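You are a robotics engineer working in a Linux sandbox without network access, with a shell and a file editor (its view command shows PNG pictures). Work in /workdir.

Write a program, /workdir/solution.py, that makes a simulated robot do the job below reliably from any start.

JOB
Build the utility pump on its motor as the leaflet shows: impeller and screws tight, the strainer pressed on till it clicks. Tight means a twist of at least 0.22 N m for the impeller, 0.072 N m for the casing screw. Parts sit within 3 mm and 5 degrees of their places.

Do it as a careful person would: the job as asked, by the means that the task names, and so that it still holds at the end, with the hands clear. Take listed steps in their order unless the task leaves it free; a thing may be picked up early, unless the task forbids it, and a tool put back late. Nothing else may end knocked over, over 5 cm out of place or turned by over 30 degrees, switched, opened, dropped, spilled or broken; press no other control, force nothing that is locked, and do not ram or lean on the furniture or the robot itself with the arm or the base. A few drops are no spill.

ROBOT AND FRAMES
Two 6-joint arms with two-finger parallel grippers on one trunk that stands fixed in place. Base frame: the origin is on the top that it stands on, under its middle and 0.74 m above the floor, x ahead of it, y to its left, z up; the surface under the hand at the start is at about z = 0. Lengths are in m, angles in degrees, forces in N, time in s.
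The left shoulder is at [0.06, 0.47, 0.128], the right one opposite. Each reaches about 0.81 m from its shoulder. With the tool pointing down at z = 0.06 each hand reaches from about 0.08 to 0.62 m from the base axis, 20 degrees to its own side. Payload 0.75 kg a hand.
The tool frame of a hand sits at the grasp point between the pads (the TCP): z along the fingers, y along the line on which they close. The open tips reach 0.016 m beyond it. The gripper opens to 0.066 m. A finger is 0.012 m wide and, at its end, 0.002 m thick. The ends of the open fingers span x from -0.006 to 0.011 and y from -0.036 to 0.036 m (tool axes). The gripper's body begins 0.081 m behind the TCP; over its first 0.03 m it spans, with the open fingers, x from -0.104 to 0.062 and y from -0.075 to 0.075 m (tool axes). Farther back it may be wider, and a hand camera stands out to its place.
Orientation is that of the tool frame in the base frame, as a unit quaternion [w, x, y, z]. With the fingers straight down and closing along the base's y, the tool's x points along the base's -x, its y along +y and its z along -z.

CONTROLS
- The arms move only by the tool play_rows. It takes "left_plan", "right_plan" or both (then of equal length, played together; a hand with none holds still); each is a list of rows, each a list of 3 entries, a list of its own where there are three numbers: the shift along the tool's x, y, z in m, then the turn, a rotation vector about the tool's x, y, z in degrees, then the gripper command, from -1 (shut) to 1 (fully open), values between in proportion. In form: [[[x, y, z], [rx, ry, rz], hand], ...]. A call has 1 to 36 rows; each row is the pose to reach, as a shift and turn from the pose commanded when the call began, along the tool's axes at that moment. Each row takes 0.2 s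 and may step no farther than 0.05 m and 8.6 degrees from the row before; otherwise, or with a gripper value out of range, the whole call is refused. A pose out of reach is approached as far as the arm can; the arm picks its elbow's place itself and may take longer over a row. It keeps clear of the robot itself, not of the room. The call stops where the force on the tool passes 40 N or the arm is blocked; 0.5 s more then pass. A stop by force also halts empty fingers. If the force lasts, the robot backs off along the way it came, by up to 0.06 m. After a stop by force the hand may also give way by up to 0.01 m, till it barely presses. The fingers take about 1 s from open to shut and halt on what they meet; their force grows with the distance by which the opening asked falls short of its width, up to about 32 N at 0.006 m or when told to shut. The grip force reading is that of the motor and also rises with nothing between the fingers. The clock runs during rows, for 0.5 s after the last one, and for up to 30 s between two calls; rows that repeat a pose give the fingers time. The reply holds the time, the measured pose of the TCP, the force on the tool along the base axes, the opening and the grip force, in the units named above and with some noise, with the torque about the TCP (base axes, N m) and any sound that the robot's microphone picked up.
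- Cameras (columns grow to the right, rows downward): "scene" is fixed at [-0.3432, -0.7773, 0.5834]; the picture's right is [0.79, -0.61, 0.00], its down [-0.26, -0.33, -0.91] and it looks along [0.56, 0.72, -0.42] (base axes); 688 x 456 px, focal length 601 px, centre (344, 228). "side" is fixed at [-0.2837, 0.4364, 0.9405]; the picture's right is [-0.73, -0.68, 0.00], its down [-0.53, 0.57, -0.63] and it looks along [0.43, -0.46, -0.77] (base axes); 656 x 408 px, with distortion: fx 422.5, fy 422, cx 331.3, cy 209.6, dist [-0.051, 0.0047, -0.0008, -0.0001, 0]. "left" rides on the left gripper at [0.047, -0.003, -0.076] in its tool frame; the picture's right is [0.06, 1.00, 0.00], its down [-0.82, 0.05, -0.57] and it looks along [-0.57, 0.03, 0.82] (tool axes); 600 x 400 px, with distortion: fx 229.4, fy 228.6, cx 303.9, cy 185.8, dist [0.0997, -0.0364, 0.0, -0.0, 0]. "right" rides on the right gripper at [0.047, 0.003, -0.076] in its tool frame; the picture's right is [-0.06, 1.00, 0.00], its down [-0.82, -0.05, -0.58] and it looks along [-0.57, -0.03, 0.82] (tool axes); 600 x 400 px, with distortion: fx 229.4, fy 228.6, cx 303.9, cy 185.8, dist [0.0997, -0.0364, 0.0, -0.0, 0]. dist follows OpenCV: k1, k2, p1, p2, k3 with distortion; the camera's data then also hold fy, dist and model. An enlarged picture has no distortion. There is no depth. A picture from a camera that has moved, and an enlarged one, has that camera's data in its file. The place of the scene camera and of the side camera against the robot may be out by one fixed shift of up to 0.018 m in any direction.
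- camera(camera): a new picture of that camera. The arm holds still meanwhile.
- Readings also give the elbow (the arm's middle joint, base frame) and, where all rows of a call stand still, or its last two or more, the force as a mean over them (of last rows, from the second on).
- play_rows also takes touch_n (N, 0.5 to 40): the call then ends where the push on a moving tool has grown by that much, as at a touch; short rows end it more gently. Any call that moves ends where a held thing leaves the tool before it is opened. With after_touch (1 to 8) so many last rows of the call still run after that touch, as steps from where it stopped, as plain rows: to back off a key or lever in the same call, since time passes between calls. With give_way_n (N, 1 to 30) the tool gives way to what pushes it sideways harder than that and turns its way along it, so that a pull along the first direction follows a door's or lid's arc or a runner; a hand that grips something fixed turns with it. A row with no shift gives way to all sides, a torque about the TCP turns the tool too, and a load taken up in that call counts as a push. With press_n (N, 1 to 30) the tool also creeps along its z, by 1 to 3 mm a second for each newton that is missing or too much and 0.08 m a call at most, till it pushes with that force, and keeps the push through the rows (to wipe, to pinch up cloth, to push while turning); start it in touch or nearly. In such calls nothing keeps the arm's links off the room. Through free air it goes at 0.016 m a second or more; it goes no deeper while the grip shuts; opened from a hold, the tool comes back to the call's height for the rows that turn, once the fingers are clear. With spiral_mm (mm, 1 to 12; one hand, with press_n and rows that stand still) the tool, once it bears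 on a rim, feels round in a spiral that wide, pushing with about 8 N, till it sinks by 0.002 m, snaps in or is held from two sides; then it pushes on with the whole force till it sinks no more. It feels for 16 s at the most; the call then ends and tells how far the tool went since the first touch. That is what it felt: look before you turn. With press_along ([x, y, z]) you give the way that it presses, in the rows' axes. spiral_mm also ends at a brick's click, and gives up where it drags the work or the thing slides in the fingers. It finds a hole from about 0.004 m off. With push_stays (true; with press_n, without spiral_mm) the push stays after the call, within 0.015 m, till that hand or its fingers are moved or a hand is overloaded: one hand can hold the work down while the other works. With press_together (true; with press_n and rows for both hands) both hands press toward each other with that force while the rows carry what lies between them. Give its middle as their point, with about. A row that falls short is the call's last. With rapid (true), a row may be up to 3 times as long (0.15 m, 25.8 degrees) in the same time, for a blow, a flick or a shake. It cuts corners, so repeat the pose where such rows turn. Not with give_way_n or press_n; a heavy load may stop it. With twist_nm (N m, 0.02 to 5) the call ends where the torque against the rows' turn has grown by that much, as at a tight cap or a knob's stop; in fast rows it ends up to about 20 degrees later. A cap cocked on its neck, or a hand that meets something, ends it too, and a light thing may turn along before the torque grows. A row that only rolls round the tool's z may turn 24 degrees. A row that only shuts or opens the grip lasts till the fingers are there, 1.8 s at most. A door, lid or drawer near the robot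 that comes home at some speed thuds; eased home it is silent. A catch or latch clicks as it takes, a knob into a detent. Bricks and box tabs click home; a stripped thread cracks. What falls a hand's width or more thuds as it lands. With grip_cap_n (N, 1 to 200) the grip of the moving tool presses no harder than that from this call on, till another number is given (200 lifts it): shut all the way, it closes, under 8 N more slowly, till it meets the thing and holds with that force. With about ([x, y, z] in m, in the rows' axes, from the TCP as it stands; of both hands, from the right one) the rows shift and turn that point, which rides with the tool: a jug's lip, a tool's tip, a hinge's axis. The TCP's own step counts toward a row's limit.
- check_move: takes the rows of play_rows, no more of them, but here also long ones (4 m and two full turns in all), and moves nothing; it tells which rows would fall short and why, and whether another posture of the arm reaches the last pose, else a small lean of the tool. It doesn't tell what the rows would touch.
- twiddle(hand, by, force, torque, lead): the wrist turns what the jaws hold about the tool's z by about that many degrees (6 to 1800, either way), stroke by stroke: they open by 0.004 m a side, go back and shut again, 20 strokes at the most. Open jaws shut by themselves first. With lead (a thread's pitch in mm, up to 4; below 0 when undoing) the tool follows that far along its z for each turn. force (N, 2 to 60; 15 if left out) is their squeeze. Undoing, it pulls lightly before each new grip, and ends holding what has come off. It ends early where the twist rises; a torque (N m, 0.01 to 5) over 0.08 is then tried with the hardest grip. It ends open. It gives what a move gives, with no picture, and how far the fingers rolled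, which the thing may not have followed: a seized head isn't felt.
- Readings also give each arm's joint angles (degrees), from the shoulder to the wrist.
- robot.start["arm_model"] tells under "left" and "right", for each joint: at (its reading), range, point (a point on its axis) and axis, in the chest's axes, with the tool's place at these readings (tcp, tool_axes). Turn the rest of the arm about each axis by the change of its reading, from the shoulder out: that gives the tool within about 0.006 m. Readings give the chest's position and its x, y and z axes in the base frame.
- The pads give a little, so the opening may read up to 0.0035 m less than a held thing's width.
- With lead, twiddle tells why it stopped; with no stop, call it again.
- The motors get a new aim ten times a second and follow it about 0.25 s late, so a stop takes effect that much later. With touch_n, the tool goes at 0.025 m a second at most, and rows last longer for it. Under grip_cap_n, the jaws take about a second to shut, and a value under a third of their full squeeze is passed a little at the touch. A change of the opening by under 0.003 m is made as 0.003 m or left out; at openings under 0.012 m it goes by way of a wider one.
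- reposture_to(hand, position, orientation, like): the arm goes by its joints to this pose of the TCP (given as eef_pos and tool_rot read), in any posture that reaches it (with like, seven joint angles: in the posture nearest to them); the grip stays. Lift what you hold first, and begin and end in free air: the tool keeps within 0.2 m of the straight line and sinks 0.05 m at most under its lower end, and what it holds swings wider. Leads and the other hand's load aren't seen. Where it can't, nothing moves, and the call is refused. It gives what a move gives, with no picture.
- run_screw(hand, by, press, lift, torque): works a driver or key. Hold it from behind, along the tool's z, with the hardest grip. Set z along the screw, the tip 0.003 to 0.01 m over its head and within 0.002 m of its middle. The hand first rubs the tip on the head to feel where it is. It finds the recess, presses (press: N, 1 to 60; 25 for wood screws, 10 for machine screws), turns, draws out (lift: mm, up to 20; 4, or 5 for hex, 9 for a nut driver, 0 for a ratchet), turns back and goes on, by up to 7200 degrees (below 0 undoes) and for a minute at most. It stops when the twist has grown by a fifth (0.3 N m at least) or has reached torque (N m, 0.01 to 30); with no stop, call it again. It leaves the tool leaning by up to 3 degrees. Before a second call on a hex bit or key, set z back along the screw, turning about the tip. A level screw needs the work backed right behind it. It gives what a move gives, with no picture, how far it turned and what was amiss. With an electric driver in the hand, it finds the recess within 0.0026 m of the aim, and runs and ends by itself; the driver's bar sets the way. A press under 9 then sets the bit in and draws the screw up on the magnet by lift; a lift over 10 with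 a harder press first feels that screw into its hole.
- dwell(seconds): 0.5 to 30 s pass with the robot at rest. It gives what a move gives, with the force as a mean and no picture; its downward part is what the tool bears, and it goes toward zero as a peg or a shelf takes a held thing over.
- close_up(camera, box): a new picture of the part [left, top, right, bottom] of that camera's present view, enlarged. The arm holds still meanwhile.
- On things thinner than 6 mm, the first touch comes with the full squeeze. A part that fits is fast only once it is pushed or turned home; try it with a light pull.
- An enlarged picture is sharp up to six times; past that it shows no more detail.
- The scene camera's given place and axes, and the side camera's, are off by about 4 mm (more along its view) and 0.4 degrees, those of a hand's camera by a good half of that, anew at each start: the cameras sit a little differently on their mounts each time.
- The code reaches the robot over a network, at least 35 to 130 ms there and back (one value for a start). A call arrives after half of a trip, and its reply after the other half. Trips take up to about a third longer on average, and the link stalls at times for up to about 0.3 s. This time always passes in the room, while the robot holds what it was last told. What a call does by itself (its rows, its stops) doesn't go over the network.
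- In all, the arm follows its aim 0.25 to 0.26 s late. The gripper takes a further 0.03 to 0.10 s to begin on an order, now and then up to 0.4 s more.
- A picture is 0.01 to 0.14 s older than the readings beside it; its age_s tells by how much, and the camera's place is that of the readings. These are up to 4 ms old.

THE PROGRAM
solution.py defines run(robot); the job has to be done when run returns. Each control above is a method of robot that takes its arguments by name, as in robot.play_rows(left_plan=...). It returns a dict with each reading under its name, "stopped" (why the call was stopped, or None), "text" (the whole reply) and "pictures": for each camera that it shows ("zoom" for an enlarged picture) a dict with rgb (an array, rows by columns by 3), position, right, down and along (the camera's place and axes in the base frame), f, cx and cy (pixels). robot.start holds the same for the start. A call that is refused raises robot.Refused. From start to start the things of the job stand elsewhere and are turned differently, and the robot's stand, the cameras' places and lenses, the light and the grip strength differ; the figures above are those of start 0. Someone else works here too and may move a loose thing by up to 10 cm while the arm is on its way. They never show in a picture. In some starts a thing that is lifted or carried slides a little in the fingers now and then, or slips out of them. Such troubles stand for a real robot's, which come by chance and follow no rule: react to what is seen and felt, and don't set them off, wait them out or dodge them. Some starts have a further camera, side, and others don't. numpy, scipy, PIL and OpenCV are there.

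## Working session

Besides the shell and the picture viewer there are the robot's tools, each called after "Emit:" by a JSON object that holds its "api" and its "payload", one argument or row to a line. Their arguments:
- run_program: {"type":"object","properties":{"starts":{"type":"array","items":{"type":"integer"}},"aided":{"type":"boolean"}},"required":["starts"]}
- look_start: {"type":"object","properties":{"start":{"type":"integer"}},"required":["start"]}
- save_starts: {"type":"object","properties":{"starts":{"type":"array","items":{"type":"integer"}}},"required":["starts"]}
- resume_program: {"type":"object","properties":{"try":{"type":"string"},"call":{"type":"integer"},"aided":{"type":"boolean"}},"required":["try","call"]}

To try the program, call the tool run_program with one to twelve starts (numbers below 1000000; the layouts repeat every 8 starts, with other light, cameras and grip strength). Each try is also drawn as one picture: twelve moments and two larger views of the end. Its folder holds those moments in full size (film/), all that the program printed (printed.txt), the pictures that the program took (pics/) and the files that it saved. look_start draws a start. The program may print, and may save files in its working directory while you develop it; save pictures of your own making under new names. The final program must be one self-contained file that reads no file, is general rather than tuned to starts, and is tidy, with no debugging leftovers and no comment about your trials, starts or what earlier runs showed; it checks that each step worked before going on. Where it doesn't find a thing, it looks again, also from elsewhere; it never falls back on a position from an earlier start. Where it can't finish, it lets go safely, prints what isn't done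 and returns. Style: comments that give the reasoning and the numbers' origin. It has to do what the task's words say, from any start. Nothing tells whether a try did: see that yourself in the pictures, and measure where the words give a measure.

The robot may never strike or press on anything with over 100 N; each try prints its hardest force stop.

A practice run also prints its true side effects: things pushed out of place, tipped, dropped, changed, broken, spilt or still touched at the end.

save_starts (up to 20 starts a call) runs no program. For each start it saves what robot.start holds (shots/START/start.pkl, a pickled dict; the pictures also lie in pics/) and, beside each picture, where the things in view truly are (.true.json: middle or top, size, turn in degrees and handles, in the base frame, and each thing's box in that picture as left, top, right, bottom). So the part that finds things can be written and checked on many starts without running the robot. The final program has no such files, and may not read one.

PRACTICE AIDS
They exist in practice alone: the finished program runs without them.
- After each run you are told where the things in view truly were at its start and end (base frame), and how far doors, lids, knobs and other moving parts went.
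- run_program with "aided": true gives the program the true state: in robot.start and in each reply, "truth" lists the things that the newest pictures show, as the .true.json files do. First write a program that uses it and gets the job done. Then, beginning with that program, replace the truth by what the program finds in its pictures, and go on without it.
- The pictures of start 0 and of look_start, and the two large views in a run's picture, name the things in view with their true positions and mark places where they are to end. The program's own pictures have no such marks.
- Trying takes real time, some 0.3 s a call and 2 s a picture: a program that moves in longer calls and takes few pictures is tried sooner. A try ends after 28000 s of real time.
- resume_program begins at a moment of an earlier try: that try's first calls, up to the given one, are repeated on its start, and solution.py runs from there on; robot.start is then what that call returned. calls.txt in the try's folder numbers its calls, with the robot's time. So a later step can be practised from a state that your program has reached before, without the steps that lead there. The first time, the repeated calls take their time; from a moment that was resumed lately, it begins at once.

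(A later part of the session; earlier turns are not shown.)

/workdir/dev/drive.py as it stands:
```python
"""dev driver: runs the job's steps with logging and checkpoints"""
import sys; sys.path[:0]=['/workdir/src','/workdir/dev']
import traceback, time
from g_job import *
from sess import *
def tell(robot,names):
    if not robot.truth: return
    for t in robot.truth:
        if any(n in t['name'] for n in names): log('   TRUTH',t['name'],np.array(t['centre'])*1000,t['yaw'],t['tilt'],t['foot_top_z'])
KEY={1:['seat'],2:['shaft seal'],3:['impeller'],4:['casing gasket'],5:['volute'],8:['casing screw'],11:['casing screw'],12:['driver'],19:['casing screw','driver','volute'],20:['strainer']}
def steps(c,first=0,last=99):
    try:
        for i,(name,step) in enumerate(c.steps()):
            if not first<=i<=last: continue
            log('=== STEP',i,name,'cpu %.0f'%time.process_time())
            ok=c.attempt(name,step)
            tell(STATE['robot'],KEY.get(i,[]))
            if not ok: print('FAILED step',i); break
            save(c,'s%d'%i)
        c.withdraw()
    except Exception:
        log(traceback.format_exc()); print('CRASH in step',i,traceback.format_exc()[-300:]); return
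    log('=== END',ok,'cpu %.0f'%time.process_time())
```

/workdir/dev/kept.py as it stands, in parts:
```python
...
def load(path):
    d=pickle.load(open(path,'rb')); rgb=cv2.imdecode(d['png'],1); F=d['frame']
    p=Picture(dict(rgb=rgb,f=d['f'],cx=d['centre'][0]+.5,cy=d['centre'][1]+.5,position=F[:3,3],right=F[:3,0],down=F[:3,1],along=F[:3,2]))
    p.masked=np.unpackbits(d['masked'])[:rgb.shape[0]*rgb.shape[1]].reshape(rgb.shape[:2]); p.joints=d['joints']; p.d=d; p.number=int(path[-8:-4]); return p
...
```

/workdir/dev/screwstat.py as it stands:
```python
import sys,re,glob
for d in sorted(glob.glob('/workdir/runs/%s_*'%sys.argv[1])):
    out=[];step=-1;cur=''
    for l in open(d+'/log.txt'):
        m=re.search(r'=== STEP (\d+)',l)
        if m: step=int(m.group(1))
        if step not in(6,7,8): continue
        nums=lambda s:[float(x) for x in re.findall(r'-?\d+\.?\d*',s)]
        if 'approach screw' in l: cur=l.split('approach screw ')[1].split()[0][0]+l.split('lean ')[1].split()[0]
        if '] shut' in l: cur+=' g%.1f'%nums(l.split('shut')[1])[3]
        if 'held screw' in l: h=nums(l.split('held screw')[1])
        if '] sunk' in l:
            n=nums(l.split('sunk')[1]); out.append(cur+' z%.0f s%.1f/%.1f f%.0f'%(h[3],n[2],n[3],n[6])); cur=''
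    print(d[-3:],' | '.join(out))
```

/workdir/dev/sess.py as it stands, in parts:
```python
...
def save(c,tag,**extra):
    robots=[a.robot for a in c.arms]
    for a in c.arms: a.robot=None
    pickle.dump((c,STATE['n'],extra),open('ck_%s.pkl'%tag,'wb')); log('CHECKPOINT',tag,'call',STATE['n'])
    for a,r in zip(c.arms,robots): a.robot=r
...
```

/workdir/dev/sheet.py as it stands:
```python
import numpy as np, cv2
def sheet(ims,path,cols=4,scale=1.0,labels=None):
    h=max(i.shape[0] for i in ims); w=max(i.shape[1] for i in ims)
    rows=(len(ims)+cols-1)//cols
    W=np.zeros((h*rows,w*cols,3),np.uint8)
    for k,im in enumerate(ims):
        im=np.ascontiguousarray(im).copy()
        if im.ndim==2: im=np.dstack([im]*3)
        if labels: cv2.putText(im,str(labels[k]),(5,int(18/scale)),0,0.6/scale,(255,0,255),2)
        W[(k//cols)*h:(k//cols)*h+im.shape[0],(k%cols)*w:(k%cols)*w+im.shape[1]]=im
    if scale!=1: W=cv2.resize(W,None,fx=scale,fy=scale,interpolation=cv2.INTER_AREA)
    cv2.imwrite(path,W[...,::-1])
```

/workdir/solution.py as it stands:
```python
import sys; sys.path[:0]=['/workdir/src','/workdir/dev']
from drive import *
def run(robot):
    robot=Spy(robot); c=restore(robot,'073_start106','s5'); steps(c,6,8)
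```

Emit:
{"api": "resume_program", "payload": {
  "try": "073_start106",
  "call": 359
}}

```text
start 106: the program ran to its end; ended at 607 s after 138 calls; force stops 0; side effects: none; picture: runs/075_start106/film.png
truly, at the start (base frame, m): seal seat middle [0.016, 0.224, 0.005], turned -117.0 degrees; shaft seal middle [-0.083, 0.243, 0.006], turned -115.0 degrees; casing gasket middle [0.202, 0.328, 0.016], turned -91.0 degrees; volute casing middle [0.175, -0.173, 0.025], turned -73.0 degrees; impeller middle [0.098, 0.315, 0.006], turned -79.0 degrees; casing screw middle [-0.007, -0.103, 0.029], turned -58.0 degrees; casing screw middle [0.015, -0.137, 0.029], turned -58.0 degrees; casing screw middle [0.036, -0.171, 0.029], turned -58.0 degrees; inlet strainer middle [0.139, -0.339, 0.012], turned -66.0 degrees; gasket rest middle [0.202, 0.328, 0.007], turned -91.0 degrees; leaflet middle [0.393, 0.154, 0.133], turned -90.0 degrees; stubby screwdriver middle [0.026, -0.298, 0.054], turned 78.0 degrees; bearing box middle [0.611, -0.42, 0.04], turned -96.0 degrees; driver holder middle [0.027, -0.302, 0.018], turned -93.0 degrees
truly, at the end (base frame, m): seal seat middle [0.126, 0.08, 0.105], turned -97.0 degrees; shaft seal middle [0.126, 0.08, 0.116], turned -73.0 degrees; casing gasket middle [0.126, 0.08, 0.102], turned -163.0 degrees; volute casing middle [0.134, 0.069, 0.129], turned -90.0 degrees; impeller middle [0.126, 0.08, 0.127], turned 60.0 degrees; casing screw middle [0.092, 0.031, 0.124], turned -29.0 degrees; casing screw middle [0.092, 0.129, 0.124], turned -73.0 degrees; casing screw middle [0.186, 0.08, 0.124], turned -64.0 degrees; inlet strainer middle [0.139, -0.339, 0.012], turned -66.0 degrees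; gasket rest middle [0.202, 0.328, 0.007], turned -91.0 degrees; stubby screwdriver middle [0.026, -0.298, 0.054], turned 78.0 degrees; leaflet middle [0.393, 0.154, 0.133], turned -90.0 degrees; driver holder middle [0.027, -0.302, 0.018], turned -93.0 degrees; bearing box middle [0.611, -0.42, 0.04], turned -96.0 degrees
```

```bash
cd /workdir; python3 dev/screwstat.py 075; grep -c "line up" runs/075_start106/log.txt; grep -h TROUBLE runs/075_start106/log.txt; cat src/head.txt; cat dev/build.py; cat src/a_log.py | head -40
```

```text
106 r16 g0.6 z56 s-39.7/1.5 f5 | r24 g0.5 z55 s-40.0/1.2 f4 | r0 g0.4 z58 s-39.7/1.5 f6
10
"""Builds the utility pump on its motor, as its leaflet shows.

The arms' readings are some millimetres and degrees off, and the parts fit to within one
millimetre. So the hand cameras guide everything: outlines of the parts are fitted to their
pictures, and fits of the fixed motor calibrate both arms. Each step is checked by sight,
sound or twist, and is tried again if it hasn't worked.
"""
"""joins src/*.py into one file: python3 dev/build.py [target]"""
import re,sys,ast,collections
out=open('/workdir/src/head.txt').read()+'\n'
for f in 'a_geom b_vision c_arm d_parts e_cell f_hands g_job'.split():
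    t=''.join(l for l in open('/workdir/src/%s.py'%f) if 'BUILD-DROP' not in l)
    out+=t.strip('\n')+'\n\n\n'
out=out.rstrip('\n')+'\n'
tree=ast.parse(out)
names=collections.Counter(re.findall(r'[A-Za-z_]\w*',out))
for n in ast.walk(tree):
    if isinstance(n,(ast.FunctionDef,ast.ClassDef)) and names[n.name]<2 and not n.name.startswith('__') and n.name!='run': print('unused',n.name)
    if isinstance(n,ast.Name) and isinstance(n.ctx,ast.Store) and names[n.id]<2 and n.id!='_': print('unused',n.id)
    if isinstance(n,ast.Attribute) and isinstance(n.ctx,ast.Store) and names[n.attr]<2: print('unused attr',n.attr)
for w in ('log','show','keep_picture','keep_move','STATE','truth'):
    if re.search(r'(?<![\w.])%s\('%w,out): print('leftover',w)
print(len(out.split('\n')),'lines; longest',max(map(len,out.split('\n'))))
open(sys.argv[1] if len(sys.argv)>1 else '/tmp/built.py','w').write(out)
import os, sys, time, pickle, numpy as np, cv2
np.set_printoptions(precision=2, suppress=True, linewidth=220)
STATE = dict(n=0, robot=None, t0=time.time(), pics=0)
def log(*a):
    with open(STATE.get('file', 'log.txt'), 'a') as f: print('[%d %.0fs]' % (STATE['n'], STATE.get('t', 0)), *a, file=f)
def remarks(r):
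    return [l for l in r['text'].split('\n') if l and not l.startswith(('left_', 'right_', 'chest', 't:', 'stops so far', 'left joints', 'right joints'))]
class Spy:
    """counts calls"""
    def __init__(s, robot):
        s.r = robot; s.start = robot.start; s.Refused = robot.Refused; s.truth = robot.start.get('truth'); STATE['robot'] = s
    def __getattr__(s, k):
        f = getattr(s.r, k)
        def g(**kw):
            r = f(**kw); STATE['n'] += 1
            if 't' in r: STATE['t'] = r['t']
            if r.get('truth'): s.truth = r['truth']
            if k not in ('close_up', 'camera') and remarks(r) and remarks(r) != ['every row is in reach']: log(k, remarks(r))
            return r
        return g
def keep_picture(arm, picture):
    picture.number = STATE['n']
    os.makedirs('kept', exist_ok=True)
    pickle.dump(dict(hand=arm.name, joints=picture.joints, frame=picture.frame, mount=arm.mount, opening=arm.opening, f=picture.f, centre=picture.centre,
                     values=arm.calibration.values.copy(), png=cv2.imencode('.png', picture.rgb)[1], masked=np.packbits(picture.masked)), open('kept/%04d.pkl' % STATE['n'], 'wb'))
def show(picture, items, tag=''):
    from dbg import draw
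    os.makedirs('seen', exist_ok=True)
    im = np.ascontiguousarray(draw(picture, items, flip=True))
    cv2.putText(im, '%s %s' % (getattr(picture, 'number', ''), tag), (5, 18), 0, 0.55, (255, 0, 255), 2)
    STATE['pics'] += 1
    cv2.imwrite('seen/%04d_%03d.jpg' % (getattr(picture, 'number', 0), STATE['pics']), im[..., ::-1], [1, 90])
def keep_move(arm, piece):
    with open('moves.txt', 'a') as f:
        print(STATE['n'], arm.name, len(piece), *('%.3f' % v for v in np.degrees(np.r_[arm.aim, arm.joints])), '%.4f' % arm.opening, *arm.force, *arm.torque, file=f)
def log_screws():
    r = STATE['robot']
    if r and r.truth: log('YAW', [t['yaw'] for t in r.truth if t['name'] == 'casing screw'])
```

```bash
cd /workdir; python3 dev/build.py solution.py; python3 -c "import ast;ast.parse(open('solution.py').read())"; python3 -m pyflakes solution.py 2>&1 | head; cp solution.py dev/built_076.py; grep -n -e "open(" -e "^import" -e "^from" solution.py
```

```text
2208 lines; longest 132
python3.13: No module named pyflakes
9:from functools import partial
11:import cv2
12:import numpy as np
13:from scipy.spatial.transform import Rotation
```

Emit:
{"api": "run_program", "payload": {
  "starts": [112,113,114,115,116,117,118,119,120,121,122,123]
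}}

```text
start 112: the program ran to its end; ended at 1313 s after 936 calls; force stops 0; side effects: none; picture: runs/076_start112/film.png
truly, at the start (base frame, m): seal seat middle [0.115, 0.262, 0.005], turned -109.0 degrees; shaft seal middle [0.004, 0.246, 0.006], turned -70.0 degrees; casing gasket middle [0.201, 0.363, 0.016], turned -90.0 degrees; volute casing middle [0.29, -0.226, 0.025], turned -85.0 degrees; impeller middle [0.11, 0.167, 0.006], turned -81.0 degrees; casing screw middle [0.072, -0.126, 0.029], turned -109.0 degrees; casing screw middle [0.059, -0.163, 0.029], turned -109.0 degrees; casing screw middle [0.046, -0.201, 0.029], turned -109.0 degrees; inlet strainer middle [0.256, -0.388, 0.012], turned -78.0 degrees; leaflet middle [0.408, 0.126, 0.133], turned -85.0 degrees; gasket rest middle [0.201, 0.363, 0.007], turned -90.0 degrees; screw holder middle [0.059, -0.163, 0.012], turned -109.0 degrees; stubby screwdriver middle [0.038, -0.299, 0.054], turned 97.0 degrees; driver holder middle [0.04, -0.302, 0.018], turned -73.0 degrees
truly, at the end (base frame, m): seal seat middle [0.176, 0.03, 0.105], turned -108.0 degrees; shaft seal middle [0.176, 0.03, 0.116], turned -41.0 degrees; casing gasket middle [0.176, 0.03, 0.102], turned -159.0 degrees; volute casing middle [0.185, 0.019, 0.129], turned -90.0 degrees; impeller middle [0.176, 0.03, 0.127], turned 66.0 degrees; casing screw middle [0.236, 0.03, 0.119], turned -8.0 degrees; casing screw middle [0.142, 0.079, 0.119], turned 61.0 degrees; casing screw middle [0.142, -0.019, 0.119], turned 40.0 degrees; inlet strainer middle [0.176, 0.031, 0.152], turned -21.0 degrees; gasket rest middle [0.201, 0.363, 0.007], turned -91.0 degrees; stubby screwdriver middle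 [0.038, -0.297, 0.054], turned 115.0 degrees; driver holder middle [0.04, -0.302, 0.018], turned -73.0 degrees; leaflet middle [0.408, 0.126, 0.133], turned -85.0 degrees; screw holder middle [0.059, -0.163, 0.012], turned -109.0 degrees
The pump is built.

start 113: the program ran to its end; ended at 1386 s after 994 calls; force stops 0; side effects: none; picture: runs/076_start113/film.png
truly, at the start (base frame, m): seal seat middle [0.008, 0.202, 0.005], turned -55.0 degrees; shaft seal middle [0.176, 0.189, 0.006], turned -99.0 degrees; casing gasket middle [0.249, 0.423, 0.016], turned -83.0 degrees; volute casing middle [0.189, -0.217, 0.025], turned -84.0 degrees; impeller middle [0.261, 0.263, 0.006], turned -94.0 degrees; casing screw middle [0.055, -0.118, 0.029], turned -82.0 degrees; casing screw middle [0.06, -0.158, 0.029], turned -82.0 degrees; casing screw middle [0.066, -0.198, 0.029], turned -82.0 degrees; inlet strainer middle [0.196, -0.399, 0.012], turned -112.0 degrees; gasket rest middle [0.249, 0.423, 0.007], turned -83.0 degrees; stubby screwdriver middle [0.02, -0.31, 0.054], turned 61.0 degrees; driver holder middle [0.02, -0.313, 0.018], turned -109.0 degrees
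truly, at the end (base frame, m): seal seat middle [0.176, 0.03, 0.105], turned -30.0 degrees; shaft seal middle [0.176, 0.03, 0.116], turned -106.0 degrees; casing gasket middle [0.176, 0.029, 0.102], turned -158.0 degrees; volute casing middle [0.184, 0.018, 0.129], turned -91.0 degrees; impeller middle [0.176, 0.03, 0.127], turned 19.0 degrees; casing screw middle [0.236, 0.03, 0.119], turned 37.0 degrees; inlet strainer middle [0.176, 0.03, 0.152], turned -64.0 degrees; gasket rest middle [0.249, 0.423, 0.007], turned -84.0 degrees; stubby screwdriver middle [0.023, -0.309, 0.054], turned 93.0 degrees; driver holder middle [0.02, -0.313, 0.018], turned -109.0 degrees; screw holder middle [0.06, -0.158, 0.012], turned -82.0 degrees
The pump is built.

start 114: the program ran to its end; ended at 1315 s after 998 calls; force stops 1, the hardest at 40 N; side effects: none; picture: runs/076_start114/film.png
truly, at the start (base frame, m): seal seat middle [0.016, 0.224, 0.005], turned -117.0 degrees; shaft seal middle [-0.083, 0.243, 0.006], turned -115.0 degrees; casing gasket middle [0.202, 0.328, 0.016], turned -91.0 degrees; volute casing middle [0.175, -0.173, 0.025], turned -73.0 degrees; impeller middle [0.098, 0.315, 0.006], turned -79.0 degrees; casing screw middle [-0.007, -0.103, 0.029], turned -58.0 degrees; casing screw middle [0.015, -0.137, 0.029], turned -58.0 degrees; casing screw middle [0.036, -0.171, 0.029], turned -58.0 degrees; inlet strainer middle [0.139, -0.339, 0.012], turned -66.0 degrees; gasket rest middle [0.202, 0.328, 0.007], turned -91.0 degrees; leaflet middle [0.393, 0.154, 0.133], turned -90.0 degrees; stubby screwdriver middle [0.026, -0.298, 0.054], turned 78.0 degrees; bearing box middle [0.611, -0.42, 0.04], turned -96.0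 degrees; driver holder middle [0.027, -0.302, 0.018], turned -93.0 degrees
truly, at the end (base frame, m): seal seat middle [0.126, 0.08, 0.105], turned -98.0 degrees; shaft seal middle [0.126, 0.08, 0.116], turned -73.0 degrees; casing gasket middle [0.126, 0.08, 0.102], turned -165.0 degrees; volute casing middle [0.135, 0.069, 0.129], turned -89.0 degrees; impeller middle [0.126, 0.08, 0.127], turned 57.0 degrees; casing screw middle [0.186, 0.08, 0.119], turned 63.0 degrees; inlet strainer middle [0.126, 0.081, 0.152], turned -42.0 degrees; gasket rest middle [0.202, 0.328, 0.007], turned -91.0 degrees; stubby screwdriver middle [0.026, -0.296, 0.054], turned 98.0 degrees; leaflet middle [0.393, 0.154, 0.133], turned -90.0 degrees; driver holder middle [0.027, -0.302, 0.018], turned -93.0 degrees; bearing box middle [0.611, -0.42, 0.04], turned -96.0 degrees
Trying to put the third screw in: the right arm was stopped on its way.
The pump is built.

start 115: the program ran to its end; ended at 1341 s after 1000 calls; force stops 0; side effects: none; picture: runs/076_start115/film.png
truly, at the start (base frame, m): seal seat middle [0.017, 0.243, 0.005], turned -60.0 degrees; shaft seal middle [0.064, 0.308, 0.006], turned -68.0 degrees; casing gasket middle [0.202, 0.353, 0.016], turned -91.0 degrees; volute casing middle [0.23, -0.197, 0.025], turned -76.0 degrees; impeller middle [0.028, 0.124, 0.006], turned -103.0 degrees; casing screw middle [0.041, -0.136, 0.029], turned -55.0 degrees; casing screw middle [0.064, -0.169, 0.029], turned -55.0 degrees; casing screw middle [0.087, -0.201, 0.029], turned -55.0 degrees; inlet strainer middle [0.194, -0.35, 0.012], turned -104.0 degrees; leaflet middle [0.449, -0.073, 0.133], turned -93.0 degrees; gasket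 rest middle [0.202, 0.353, 0.007], turned -91.0 degrees; screw holder middle [0.064, -0.169, 0.012], turned -55.0 degrees; stubby screwdriver middle [0.064, -0.308, 0.054], turned 52.0 degrees; driver holder middle [0.064, -0.312, 0.018], turned -118.0 degrees
truly, at the end (base frame, m): seal seat middle [0.176, 0.03, 0.105], turned -34.0 degrees; shaft seal middle [0.176, 0.03, 0.116], turned -55.0 degrees; casing gasket middle [0.176, 0.029, 0.102], turned -158.0 degrees; volute casing middle [0.185, 0.019, 0.129], turned -90.0 degrees; impeller middle [0.176, 0.03, 0.127], turned 36.0 degrees; casing screw middle [0.142, -0.019, 0.119], turned 113.0 degrees; casing screw middle [0.142, 0.079, 0.119], turned -87.0 degrees; casing screw middle [0.236, 0.03, 0.119], turned 33.0 degrees; inlet strainer middle [0.176, 0.031, 0.152], turned -68.0 degrees; gasket rest middle [0.202, 0.352, 0.007], turned -91.0 degrees; stubby screwdriver middle [0.063, -0.31, 0.054], turned 66.0 degrees; driver holder middle [0.064, -0.312, 0.018], turned -118.0 degrees; screw holder middle [0.064, -0.169, 0.012], turned -55.0 degrees; leaflet middle [0.449, -0.073, 0.133], turned -93.0 degrees
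The pump is built.

start 116: the program ran to its end; ended at 1384 s after 1040 calls; force stops 0; side effects: none; picture: runs/076_start116/film.png
truly, at the start (base frame, m): seal seat middle [0.024, 0.257, 0.005], turned -53.0 degrees; shaft seal middle [0.137, 0.185, 0.006], turned -53.0 degrees; casing gasket middle [0.268, 0.395, 0.016], turned -85.0 degrees; volute casing middle [0.294, -0.206, 0.025], turned -81.0 degrees; impeller middle [0.149, 0.254, 0.006], turned -116.0 degrees; casing screw middle [0.038, -0.095, 0.029], turned -108.0 degrees; casing screw middle [0.026, -0.133, 0.029], turned -108.0 degrees; casing screw middle [0.013, -0.171, 0.029], turned -108.0 degrees; inlet strainer middle [0.189, -0.363, 0.012], turned -59.0 degrees; gasket rest middle [0.268, 0.395, 0.007], turned -85.0 degrees; leaflet middle [0.492, 0.158, 0.133], turned -105.0 degrees; stubby screwdriver middle [0.063, -0.309, 0.054], turned 87.0 degrees; driver holder middle [0.065, -0.312, 0.018], turned -83.0 degrees
truly, at the end (base frame, m): seal seat middle [0.176, 0.03, 0.105], turned -29.0 degrees; shaft seal middle [0.176, 0.03, 0.116], turned -54.0 degrees; casing gasket middle [0.175, 0.03, 0.102], turned -158.0 degrees; volute casing middle [0.185, 0.019, 0.129], turned -90.0 degrees; impeller middle [0.176, 0.03, 0.127], turned 10.0 degrees; casing screw middle [0.142, -0.019, 0.119], turned 33.0 degrees; casing screw middle [0.142, 0.079, 0.119], turned 39.0 degrees; casing screw middle [0.236, 0.03, 0.119], turned -18.0 degrees; inlet strainer middle [0.176, 0.03, 0.152], turned -22.0 degrees; gasket rest middle [0.268, 0.395, 0.007], turned -85.0 degrees; stubby screwdriver middle [0.064, -0.307, 0.054], turned 98.0 degrees; driver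 holder middle [0.065, -0.312, 0.018], turned -83.0 degrees; leaflet middle [0.492, 0.158, 0.133], turned -105.0 degrees
The pump is built.

start 117: the program ran to its end; ended at 1169 s after 851 calls; force stops 0; side effects: none; picture: runs/076_start117/film.png
truly, at the start (base frame, m): seal seat middle [0.197, -0.154, 0.005], turned 93.0 degrees; shaft seal middle [0.112, -0.061, 0.006], turned 96.0 degrees; casing gasket middle [0.137, -0.291, 0.016], turned 116.0 degrees; volute casing middle [0.016, 0.265, 0.025], turned 106.0 degrees; impeller middle [0.032, -0.11, 0.006], turned 116.0 degrees; casing screw middle [0.271, 0.126, 0.029], turned 121.0 degrees; casing screw middle [0.251, 0.161, 0.029], turned 121.0 degrees; casing screw middle [0.23, 0.195, 0.029], turned 121.0 degrees; inlet strainer middle [0.175, 0.374, 0.012], turned 74.0 degrees; screw holder middle [0.251, 0.161, 0.012], turned 121.0 degrees; gasket rest middle [0.137, -0.291, 0.007], turned 116.0 degrees; stubby screwdriver middle [0.245, 0.461, 0.054], turned -95.0 degrees; driver holder middle [0.243, 0.464, 0.018], turned 95.0 degrees
truly, at the end (base frame, m): seal seat middle [0.124, 0.07, 0.105], turned 110.0 degrees; shaft seal middle [0.124, 0.07, 0.116], turned 93.0 degrees; casing gasket middle [0.124, 0.069, 0.102], turned 92.0 degrees; volute casing middle [0.116, 0.082, 0.129], turned 90.0 degrees; impeller middle [0.124, 0.07, 0.127], turned -92.0 degrees; casing screw middle [0.064, 0.07, 0.119], turned -97.0 degrees; casing screw middle [0.158, 0.021, 0.119], turned -77.0 degrees; casing screw middle [0.158, 0.119, 0.119], turned -75.0 degrees; inlet strainer middle [0.124, 0.07, 0.152], turned 33.0 degrees; stubby screwdriver middle [0.245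, 0.459, 0.054], turned -83.0 degrees; driver holder middle [0.243, 0.464, 0.018], turned 95.0 degrees; gasket rest middle [0.137, -0.291, 0.007], turned 116.0 degrees; screw holder middle [0.251, 0.161, 0.012], turned 121.0 degrees
The pump is built.

start 118: the program ran to its end; ended at 1244 s after 937 calls; force stops 0; side effects: none; picture: runs/076_start118/film.png
truly, at the start (base frame, m): seal seat middle [0.107, 0.207, 0.005], turned -118.0 degrees; shaft seal middle [0.058, 0.297, 0.006], turned -61.0 degrees; casing gasket middle [0.265, 0.391, 0.016], turned -97.0 degrees; volute casing middle [0.233, -0.204, 0.025], turned -71.0 degrees; impeller middle [0.03, 0.162, 0.006], turned -52.0 degrees; casing screw middle [0.093, -0.132, 0.029], turned -113.0 degrees; casing screw middle [0.077, -0.168, 0.029], turned -113.0 degrees; casing screw middle [0.062, -0.205, 0.029], turned -113.0 degrees; inlet strainer middle [0.204, -0.348, 0.012], turned -83.0 degrees; gasket rest middle [0.265, 0.391, 0.007], turned -97.0 degrees; stubby screwdriver middle [0.037, -0.312, 0.054], turned 81.0 degrees; driver holder middle [0.039, -0.315, 0.018], turned -89.0 degrees
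truly, at the end (base frame, m): seal seat middle [0.176, 0.03, 0.105], turned -112.0 degrees; shaft seal middle [0.176, 0.03, 0.116], turned -45.0 degrees; casing gasket middle [0.175, 0.029, 0.102], turned -158.0 degrees; volute casing middle [0.185, 0.019, 0.129], turned -90.0 degrees; impeller middle [0.176, 0.03, 0.127], turned 112.0 degrees; casing screw middle [0.142, -0.019, 0.119], turned 54.0 degrees; casing screw middle [0.142, 0.079, 0.119], turned 61.0 degrees; casing screw middle [0.236, 0.03, 0.119], turned 7.0 degrees; inlet strainer middle [0.176, 0.031, 0.152], turned -43.0 degrees; gasket rest middle [0.265, 0.391, 0.007], turned -97.0 degrees; stubby screwdriver middle [0.04, -0.311, 0.054], turned 113.0 degrees; driver holder middle [0.039, -0.316, 0.018], turned -89.0 degrees; screw holder middle [0.077, -0.168, 0.012], turned -113.0 degrees
The pump is built.

start 119: the program ran to its end; ended at 1530 s after 1069 calls; force stops 0; side effects: none; picture: runs/076_start119/film.png
truly, at the start (base frame, m): seal seat middle [0.036, 0.229, 0.005], turned -107.0 degrees; shaft seal middle [-0.038, 0.166, 0.006], turned -94.0 degrees; casing gasket middle [0.231, 0.377, 0.016], turned -128.0 degrees; volute casing middle [0.281, -0.207, 0.025], turned -89.0 degrees; impeller middle [0.257, 0.225, 0.006], turned -76.0 degrees; casing screw middle [0.017, -0.115, 0.029], turned -76.0 degrees; casing screw middle [0.027, -0.154, 0.029], turned -76.0 degrees; casing screw middle [0.037, -0.193, 0.029], turned -76.0 degrees; inlet strainer middle [0.228, -0.396, 0.012], turned -61.0 degrees; leaflet middle [0.476, 0.14, 0.133], turned -79.0 degrees; gasket rest middle [0.231, 0.377, 0.007], turned -128.0 degrees; stubby screwdriver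 middle [0.05, -0.284, 0.054], turned 83.0 degrees; driver holder middle [0.052, -0.287, 0.018], turned -87.0 degrees
truly, at the end (base frame, m): seal seat middle [0.176, 0.03, 0.105], turned -86.0 degrees; shaft seal middle [0.176, 0.03, 0.116], turned -61.0 degrees; casing gasket middle [0.176, 0.029, 0.102], turned -173.0 degrees; volute casing middle [0.184, 0.018, 0.129], turned -91.0 degrees; impeller middle [0.176, 0.03, 0.127], turned 41.0 degrees; casing screw middle [0.142, 0.079, 0.119], turned 51.0 degrees; casing screw middle [0.236, 0.03, 0.119], turned 37.0 degrees; inlet strainer middle [0.176, 0.03, 0.152], turned -9.0 degrees; gasket rest middle [0.231, 0.377, 0.007], turned -128.0 degrees; stubby screwdriver middle [0.05, -0.282, 0.054], turned 81.0 degrees; driver holder middle [0.052, -0.287, 0.018], turned -87.0 degrees; leaflet middle [0.476, 0.14, 0.133], turned -79.0 degrees
The pump is built.

start 120: the program ran to its end; ended at 1310 s after 975 calls; force stops 0; side effects: none; picture: runs/076_start120/film.png
truly, at the start (base frame, m): seal seat middle [0.115, 0.262, 0.005], turned -110.0 degrees; shaft seal middle [0.004, 0.246, 0.006], turned -70.0 degrees; casing gasket middle [0.201, 0.363, 0.016], turned -90.0 degrees; volute casing middle [0.29, -0.226, 0.025], turned -85.0 degrees; impeller middle [0.11, 0.167, 0.006], turned -81.0 degrees; casing screw middle [0.072, -0.126, 0.029], turned -109.0 degrees; casing screw middle [0.059, -0.163, 0.029], turned -109.0 degrees; casing screw middle [0.046, -0.201, 0.029], turned -109.0 degrees; inlet strainer middle [0.256, -0.388, 0.012], turned -78.0 degrees; leaflet middle [0.408, 0.125, 0.133], turned -85.0 degrees; gasket rest middle [0.201, 0.363,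 0.007], turned -90.0 degrees; stubby screwdriver middle [0.038, -0.299, 0.054], turned 97.0 degrees; driver holder middle [0.04, -0.302, 0.018], turned -73.0 degrees
truly, at the end (base frame, m): seal seat middle [0.176, 0.03, 0.105], turned -108.0 degrees; shaft seal middle [0.176, 0.03, 0.116], turned -42.0 degrees; casing gasket middle [0.175, 0.03, 0.102], turned -164.0 degrees; volute casing middle [0.185, 0.019, 0.129], turned -89.0 degrees; impeller middle [0.176, 0.03, 0.127], turned 67.0 degrees; casing screw middle [0.142, 0.079, 0.119], turned 17.0 degrees; casing screw middle [0.236, 0.03, 0.119], turned -44.0 degrees; inlet strainer middle [0.176, 0.031, 0.152], turned -23.0 degrees; gasket rest middle [0.201, 0.363, 0.007], turned -90.0 degrees; stubby screwdriver middle [0.038, -0.3, 0.054], turned 96.0 degrees; driver holder middle [0.04, -0.302, 0.018], turned -73.0 degrees; leaflet middle [0.408, 0.125, 0.133], turned -85.0 degrees; screw holder middle [0.059, -0.163, 0.012], turned -109.0 degrees
The pump is built.

start 121: the program ran to its end; ended at 1326 s after 950 calls; force stops 0; side effects: none; picture: runs/076_start121/film.png
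truly, at the start (base frame, m): seal seat middle [0.008, 0.202, 0.005], turned -55.0 degrees; shaft seal middle [0.176, 0.189, 0.006], turned -99.0 degrees; casing gasket middle [0.249, 0.423, 0.016], turned -83.0 degrees; volute casing middle [0.189, -0.217, 0.025], turned -84.0 degrees; impeller middle [0.261, 0.263, 0.006], turned -94.0 degrees; casing screw middle [0.055, -0.118, 0.029], turned -82.0 degrees; casing screw middle [0.06, -0.158, 0.029], turned -82.0 degrees; casing screw middle [0.066, -0.198, 0.029], turned -82.0 degrees; inlet strainer middle [0.196, -0.399, 0.012], turned -112.0 degrees; gasket rest middle [0.249, 0.423, 0.007], turned -83.0 degrees; stubby screwdriver middle [0.02, -0.31, 0.054], turned 61.0 degrees; leaflet middle [0.483, -0.071, 0.133], turned -106.0 degrees; driver holder middle [0.02, -0.313, 0.018], turned -109.0 degrees
truly, at the end (base frame, m): seal seat middle [0.176, 0.03, 0.105], turned -30.0 degrees; shaft seal middle [0.176, 0.03, 0.116], turned -106.0 degrees; casing gasket middle [0.176, 0.03, 0.102], turned -157.0 degrees; volute casing middle [0.184, 0.019, 0.129], turned -90.0 degrees; impeller middle [0.176, 0.03, 0.127], turned 17.0 degrees; casing screw middle [0.142, -0.019, 0.119], turned 69.0 degrees; casing screw middle [0.142, 0.079, 0.119], turned 84.0 degrees; casing screw middle [0.236, 0.03, 0.119], turned 82.0 degrees; inlet strainer middle [0.175, 0.03, 0.152], turned -66.0 degrees; gasket rest middle [0.249, 0.423, 0.007], turned -83.0 degrees; stubby screwdriver middle [0.023, -0.309, 0.054], turned 99.0 degrees; driver holder middle [0.02, -0.313, 0.018], turned -109.0 degrees; screw holder middle [0.06, -0.158, 0.012], turned -82.0 degrees
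The pump is built.

start 122: the program ran to its end; ended at 1287 s after 971 calls; force stops 0; side effects: none; picture: runs/076_start122/film.png
truly, at the start (base frame, m): seal seat middle [0.016, 0.224, 0.005], turned -117.0 degrees; shaft seal middle [-0.083, 0.243, 0.006], turned -115.0 degrees; casing gasket middle [0.202, 0.328, 0.016], turned -91.0 degrees; volute casing middle [0.175, -0.173, 0.025], turned -73.0 degrees; impeller middle [0.098, 0.315, 0.006], turned -79.0 degrees; casing screw middle [-0.007, -0.103, 0.029], turned -58.0 degrees; casing screw middle [0.015, -0.137, 0.029], turned -58.0 degrees; casing screw middle [0.036, -0.171, 0.029], turned -58.0 degrees; inlet strainer middle [0.139, -0.339, 0.012], turned -66.0 degrees; leaflet middle [0.393, 0.154, 0.133], turned -90.0 degrees; gasket rest middle [0.202, 0.328, 0.007], turned -91.0 degrees; stubby screwdriver middle [0.026, -0.298, 0.054], turned 78.0 degrees; bearing box middle [0.611, -0.42, 0.04], turned -96.0 degrees; driver holder middle [0.027, -0.302, 0.018], turned -93.0 degrees
truly, at the end (base frame, m): seal seat middle [0.126, 0.08, 0.105], turned -98.0 degrees; shaft seal middle [0.126, 0.08, 0.116], turned -74.0 degrees; casing gasket middle [0.126, 0.08, 0.102], turned -162.0 degrees; volute casing middle [0.135, 0.069, 0.129], turned -90.0 degrees; impeller middle [0.126, 0.08, 0.127], turned 59.0 degrees; casing screw middle [0.186, 0.08, 0.119], turned 65.0 degrees; casing screw middle [0.092, 0.129, 0.119], turned 110.0 degrees; casing screw middle [0.092, 0.031, 0.119], turned 91.0 degrees; inlet strainer middle [0.126, 0.081, 0.152], turned -40.0 degrees; gasket rest middle [0.202, 0.328, 0.007], turned -91.0 degrees; stubby screwdriver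 middle [0.025, -0.299, 0.054], turned 78.0 degrees; leaflet middle [0.393, 0.154, 0.133], turned -90.0 degrees; driver holder middle [0.027, -0.301, 0.018], turned -92.0 degrees; bearing box middle [0.611, -0.42, 0.04], turned -96.0 degrees
The pump is built.

start 123: the program ran to its end; ended at 1424 s after 1032 calls; force stops 0; side effects: none; picture: runs/076_start123/film.png
truly, at the start (base frame, m): seal seat middle [0.017, 0.243, 0.005], turned -60.0 degrees; shaft seal middle [0.064, 0.308, 0.006], turned -68.0 degrees; casing gasket middle [0.202, 0.353, 0.016], turned -91.0 degrees; volute casing middle [0.23, -0.197, 0.025], turned -76.0 degrees; impeller middle [0.028, 0.124, 0.006], turned -103.0 degrees; casing screw middle [0.041, -0.136, 0.029], turned -55.0 degrees; casing screw middle [0.064, -0.169, 0.029], turned -55.0 degrees; casing screw middle [0.087, -0.201, 0.029], turned -55.0 degrees; inlet strainer middle [0.194, -0.35, 0.012], turned -104.0 degrees; gasket rest middle [0.202, 0.353, 0.007], turned -91.0 degrees; stubby screwdriver middle [0.064, -0.308, 0.054], turned 52.0 degrees; leaflet middle [0.449, -0.073, 0.133], turned -93.0 degrees; driver holder middle [0.064, -0.312, 0.018], turned -118.0 degrees
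truly, at the end (base frame, m): seal seat middle [0.176, 0.03, 0.105], turned -35.0 degrees; shaft seal middle [0.176, 0.03, 0.116], turned -55.0 degrees; casing gasket middle [0.175, 0.03, 0.102], turned -158.0 degrees; volute casing middle [0.185, 0.019, 0.129], turned -90.0 degrees; impeller middle [0.176, 0.03, 0.127], turned 40.0 degrees; casing screw middle [0.142, -0.019, 0.119], turned 92.0 degrees; casing screw middle [0.142, 0.079, 0.119], turned 110.0 degrees; casing screw middle [0.236, 0.03, 0.119], turned 44.0 degrees; inlet strainer middle [0.176, 0.031, 0.152], turned -68.0 degrees; gasket rest middle [0.202, 0.352, 0.007], turned -91.0 degrees; stubby screwdriver middle [0.065, -0.307, 0.054], turned 62.0 degrees; driver holder middle [0.064, -0.312, 0.018], turned -118.0 degrees; screw holder middle [0.064, -0.169, 0.012], turned -55.0 degrees; leaflet middle [0.449, -0.073, 0.133], turned -93.0 degrees
The pump is built.
```

```bash
cd /workdir; ls runs/076_start114 runs/076_start114/film | tr '\n' ' '; echo; ls runs/076_start114/pics | tail -4; sed -n '1,3p' runs/076_start114/calls.txt | cut -c1-200; grep -n -i -e stop -e reposture runs/076_start114/calls.txt | cut -c1-200 | head -20; cat runs/076_start114/printed.txt | cut -c1-200
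```

```text
runs/076_start114: calls.txt film film.png pics printed.txt solution.py  runs/076_start114/film: 00_0s.png 01_47s.png 02_84s.png 03_139s.png 04_196s.png 05_314s.png 06_438s.png 07_632s.png 08_745s.png 09_922s.png 10_1079s.png 11_1315s.png 
978_zoom.json
978_zoom.png
981_zoom.json
981_zoom.png
1 0.1 s close_up
2 1.0 s reposture_to
3 1.1 s check_move
2:2 1.0 s reposture_to
5:5 3.2 s reposture_to
283:283 324.5 s reposture_to
541:541 614.9 s reposture_to
813:813 1034.4 s reposture_to
827:827 1071.5 s reposture_to
844:844 1115.1 s reposture_to
859:859 1138.6 s reposture_to
872:872 1154.4 s reposture_to
885:885 1174.6 s reposture_to
Trying to put the third screw in: the right arm was stopped on its way.
The pump is built.
```

```bash
cd /workdir; sed -n '528,543p' runs/076_start114/calls.txt | tr '\n' ';'; cat > solution.py <<'E'
from PIL import Image
def run(robot):
    print(robot.start['text'][:900])
    Image.fromarray(robot.camera(camera='scene')['pictures']['scene']['rgb']).save('at_stop_scene.png')
    Image.fromarray(robot.camera(camera='right')['pictures']['right']['rgb']).save('at_stop_right.png')
E
python3 - <<'E'
import sys,glob,cv2,re; sys.path[:0]=['/workdir/dev']
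from sheet import sheet
ims=[]
for s in (113,114,115,119,120):
    f=sorted(glob.glob('/workdir/runs/076_start%d/film/*.png'%s))[-1]; im=cv2.imread(f); print(f,im.shape)
    fs=sorted(glob.glob('/workdir/runs/076_start%d/pics/*.png'%s),key=lambda f:int(f.split('/')[-1].split('_')[0])); print([x.split('/')[-1] for x in fs[-8:]])
E
```

```text
528 598.6 s close_up;529 600.6 s play_rows;530 602.3 s play_rows;531 602.4 s close_up;532 603.7 s play_rows;533 604.5 s play_rows;534 605.9 s play_rows;535 608.6 s play_rows;536 608.7 s close_up;537 609.3 s check_move;538 611.0 s play_rows;539 612.0 s play_rows;540 614.1 s play_rows;541 614.9 s reposture_to;542 615.0 s check_move;543 616.7 s play_rows;/workdir/runs/076_start113/film/11_1386s.png (400, 640, 3)
['1021_zoom.png', '1022_zoom.png', '1025_zoom.png', '1026_zoom.png', '1035_zoom.png', '1036_zoom.png', '1055_zoom.png', '1056_zoom.png']
/workdir/runs/076_start114/film/11_1315s.png (400, 640, 3)
['1023_zoom.png', '1024_zoom.png', '1026_zoom.png', '1027_zoom.png', '1037_zoom.png', '1038_zoom.png', '1057_zoom.png', '1058_zoom.png']
/workdir/runs/076_start115/film/11_1341s.png (400, 640, 3)
['1022_zoom.png', '1023_zoom.png', '1026_zoom.png', '1027_zoom.png', '1038_zoom.png', '1039_zoom.png', '1060_zoom.png', '1061_zoom.png']
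/workdir/runs/076_start119/film/11_1530s.png (400, 640, 3)
['1098_zoom.png', '1099_zoom.png', '1102_zoom.png', '1103_zoom.png', '1113_zoom.png', '1114_zoom.png', '1132_zoom.png', '1133_zoom.png']
/workdir/runs/076_start120/film/11_1310s.png (400, 640, 3)
['1001_zoom.png', '1002_zoom.png', '1006_zoom.png', '1007_zoom.png', '1017_zoom.png', '1018_zoom.png', '1036_zoom.png', '1037_zoom.png']
```

Emit:
{"api": "resume_program", "payload": {
  "try": "076_start114",
  "call": 538
}}

```text
start 114: the program ran to its end; ended at 611 s after 2 calls; force stops 1, the hardest at 40 N; side effects: up screw0 is still touched; picture: runs/077_start114/film.png
truly, at the start (base frame, m): seal seat middle [0.016, 0.224, 0.005], turned -117.0 degrees; shaft seal middle [-0.083, 0.243, 0.006], turned -115.0 degrees; casing gasket middle [0.202, 0.328, 0.016], turned -91.0 degrees; volute casing middle [0.175, -0.173, 0.025], turned -73.0 degrees; impeller middle [0.098, 0.315, 0.006], turned -79.0 degrees; casing screw middle [-0.007, -0.103, 0.029], turned -58.0 degrees; casing screw middle [0.015, -0.137, 0.029], turned -58.0 degrees; casing screw middle [0.036, -0.171, 0.029], turned -58.0 degrees; inlet strainer middle [0.139, -0.339, 0.012], turned -66.0 degrees; gasket rest middle [0.202, 0.328, 0.007], turned -91.0 degrees; leaflet middle [0.393, 0.154, 0.133], turned -90.0 degrees; stubby screwdriver middle [0.026, -0.298, 0.054], turned 78.0 degrees; bearing box middle [0.611, -0.42, 0.04], turned -96.0 degrees; driver holder middle [0.027, -0.302, 0.018], turned -93.0 degrees
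truly, at the end (base frame, m): seal seat middle [0.126, 0.08, 0.105], turned -98.0 degrees; shaft seal middle [0.126, 0.08, 0.116], turned -73.0 degrees; casing gasket middle [0.126, 0.08, 0.102], turned -165.0 degrees; volute casing middle [0.135, 0.069, 0.129], turned -89.0 degrees; impeller middle [0.126, 0.08, 0.127], turned 57.0 degrees; casing screw middle [0.038, -0.052, 0.13], turned -41.0 degrees; casing screw middle [0.091, 0.129, 0.124], turned -69.0 degrees; casing screw middle [0.186, 0.08, 0.124], turned -85.0 degrees; inlet strainer middle [0.139, -0.339, 0.012], turned -66.0 degrees; screw holder middle [0.015, -0.137, 0.012], turned -58.0 degrees; stubby screwdriver middle [0.026, -0.298, 0.054], turned 78.0 degrees; driver holder middle [0.027, -0.302, 0.018], turned -93.0 degrees; gasket rest middle [0.202, 0.328, 0.007], turned -91.0 degrees; leaflet middle [0.393, 0.154, 0.133], turned -90.0 degrees
t: 611.0
left_eef_pos: [0.2626, 0.4159, 0.2832]
left_tool_rot: [0.002, 0.007, 1.0, -0.023]
left_ft_force: [0.3, -0.5, 0.6]
left_torque: [0.0, 0.02, 0.0]
left_grip_width: 0.0656
left_gripper_force: 0.0
left_joint angles: [12.6, -27.7, 0.0, 105.9, 2.6, 101.1, 12.3]
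left_elbow: [-0.0249, 0.4891, 0.4208]
right_eef_pos: [0.0391, -0.0524, 0.1633]
right_tool_rot: [-0.043, -0.614, 0.787, -0.033]
right_ft_force: [-0.6, 12.3, 0.9]
right_torque: [0.17, 0.1, -0.09]
right_grip_width: 0.0078
right_gripper_force: 33.3
right_joint angles: [92.0, 16.3, 0.0, 80.9, 1.8, 88.8, 15.9]
right_elbow: [0.0549, -0.3291, 0.399]
right joints allow a turn about the tool's z of: [160.0, -50.0]
chest position: [0.0002, 0.0, 0.1279]
chest axes: [[1.0, 0.0, 0.0], [0.0, 1.0, 0.0], [0.0, 0.0, 1.0]]
stops so far: 1, the hardest at 40 N
stopped in row 6 (right hand): the force on the tool passed its limit at 40 N (the readin
```

```bash
cd /workdir; python3 - <<'E'
import sys,glob,cv2,re; sys.path[:0]=['/workdir/dev']
from sheet import sheet
ims=[]
for s in (113,114,115,119,120):
    fs=sorted(glob.glob('/workdir/runs/076_start%d/pics/*.png'%s),key=lambda f:int(f.split('/')[-1].split('_')[0]))
    ims.append(cv2.imread(fs[-2])[...,::-1])
ims.append(cv2.imread('/workdir/runs/076_start114/film/07_632s.png')[:,20:620,::-1])
sheet(ims,'/workdir/v/a.png',3,0.8)
E
```

```text
(no output)
```

View /workdir/v/a.png

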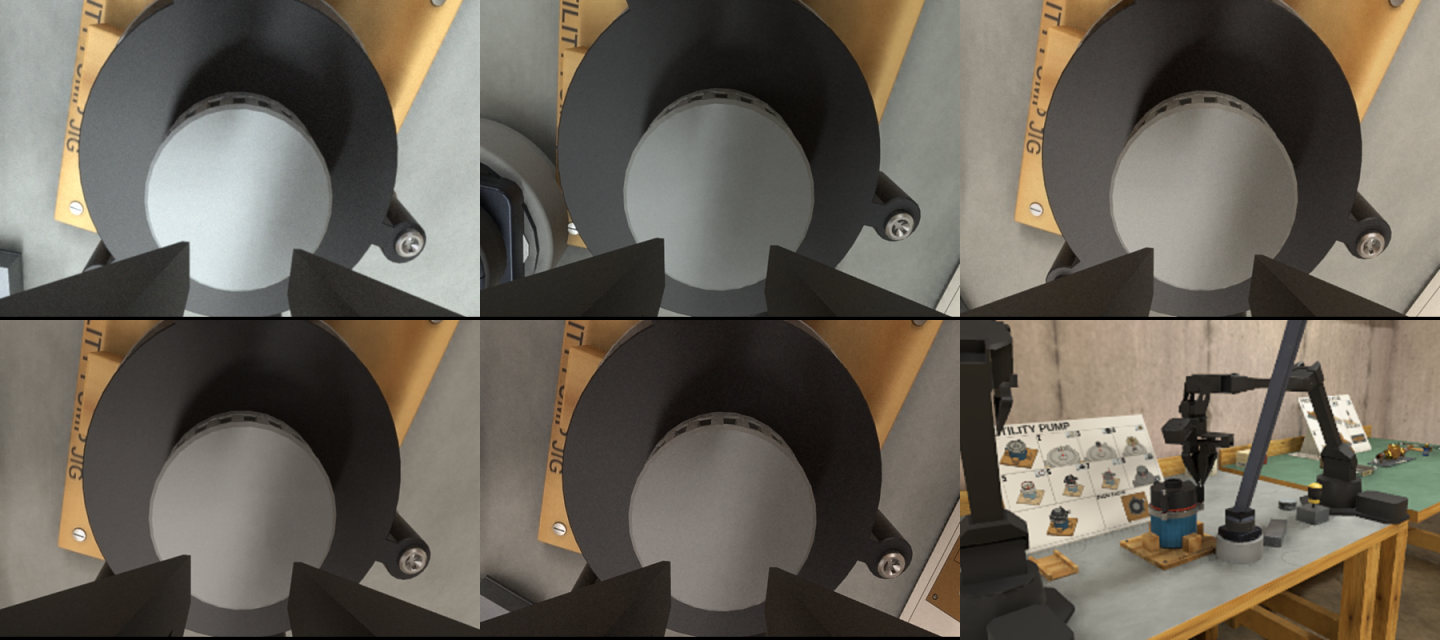

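```bash
cd /workdir; python3 - <<'E'
import sys,glob,cv2,re,json; sys.path[:0]=['/workdir/dev']
from sheet import sheet
a=cv2.imread('runs/077_start114/at_stop_scene.png'); b=cv2.imread('runs/077_start114/at_stop_right.png'); print(a.shape,b.shape)
c=cv2.imread(sorted(glob.glob('runs/077_start114/film/*.png'))[-1])
sheet([cv2.resize(x,(690,456))[...,::-1] for x in (a,b,c)],'/workdir/v/a.png',3,0.9)
E
grep -rn -i "mast" src/*.py | cut -c1-170; ls dev | tr '\n' ' '
```

```text
(456, 688, 3) (400, 600, 3)
src/c_arm.py:314:        """Asks the robot whether it would meet itself, or its mast, along a path."""
src/e_cell.py:114:            # The mast stands at the origin, so a detour ahead of it may be the only way.
src/e_cell.py:119:        clear, toward_mast = 0, unit(goal[:3, 3] * (-1, -1, 0)) * 12 * MM  # a landing swerves that much
src/e_cell.py:130:                for step in (-UP * below, -UP * below + toward_mast, toward_mast):
src/f_hands.py:179:        far arm would have to squeeze past the mast. The same grasp has to reach the
src/g_job.py:330:            """Both arms have to lift their load there, and to keep off the mast and the pump."""
__pycache__ build.py built_076.py cal6.pkl cams10.pkl colours.py dbg.py drive.py ed.py exp.py exp_release.py geo.py kept.py kp.py mot_places.pkl mv.py obs12.pkl scores.py screwset.py screwstat.py sess.py sheet.py show.sh ss.py st.sh stub.py t1.py t10.py t11.py t12.py t13.py t14.py t15.py t16.py t17.py t18.py t19.py t2.py t20.py t21.py t22.py t23.py t24.py t25.py t26.py t27.py t28.py t29.py t3.py t30.py t31.py t4.py t5.py t6.py t7.py t8.py t9.py truths.py tt.py var.json x0.py x1.py x_rel.py x_stress.py 
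```

View /workdir/v/a.png

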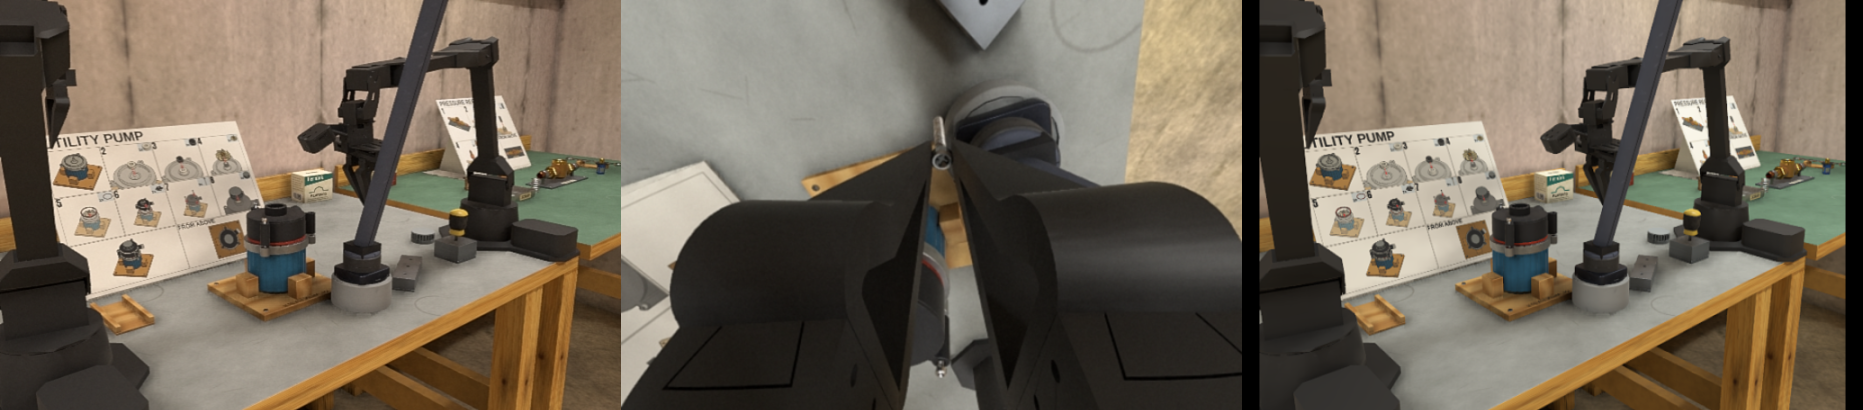

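```bash
cd /workdir; ls shots | tr '\n' ' '; ls shots/2 shots/2/pics 2>/dev/null | tr '\n' ' '; python3 - <<'E'
import sys,glob,cv2,re,json,pickle,numpy as np; sys.path[:0]=['/workdir/dev']
from sheet import sheet
for s in range(8):
    try: d=pickle.load(open('shots/%d/start.pkl'%s,'rb'))
    except Exception as e: print(e); continue
    print(s,{k:np.round(v['position'],2).tolist() for k,v in d['pictures'].items() if k in('scene','side')},d['chest position'])
E
```

```text
0 1 10 11 12 13 14 15 16 17 18 19 2 20 21 22 23 3 4 5 6 7 8 9 shots/2: pics start.pkl  shots/2/pics: 000_left.json 000_left.png 000_left.true.json 000_right.json 000_right.png 000_right.true.json 000_scene.json 000_scene.png 000_scene.true.json 000_side.json 000_side.png 000_side.true.json 0 {'scene': [-0.34, -0.78, 0.58], 'side': [-0.28, 0.44, 0.94]} [-0.0001, 0.0001, 0.1281]
1 {'scene': [-0.04, 1.25, 0.65], 'side': [-0.46, -0.39, 0.9]} [-0.0, 0.0, 0.128]
2 {'scene': [-0.53, -0.73, 0.56], 'side': [-0.33, 0.54, 0.86]} [0.0001, 0.0, 0.1279]
3 {'scene': [0.28, -0.94, 0.37], 'side': [-0.75, -0.82, 0.83]} [0.0001, -0.0001, 0.1278]
4 {'scene': [0.18, 0.88, 0.56], 'side': [-0.4, -0.49, 0.85]} [0.0, 0.0001, 0.1279]
5 {'scene': [0.33, -0.81, 0.41], 'side': [-0.26, -0.52, 0.73]} [-0.0, 0.0, 0.1281]
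6 {'scene': [0.08, -0.92, 0.48], 'side': [-0.3, -0.85, 1.11]} [-0.0, 0.0001, 0.128]
7 {'scene': [-0.63, 0.51, 0.52], 'side': [-0.26, -0.85, 1.14]} [0.0001, -0.0, 0.1281]
```

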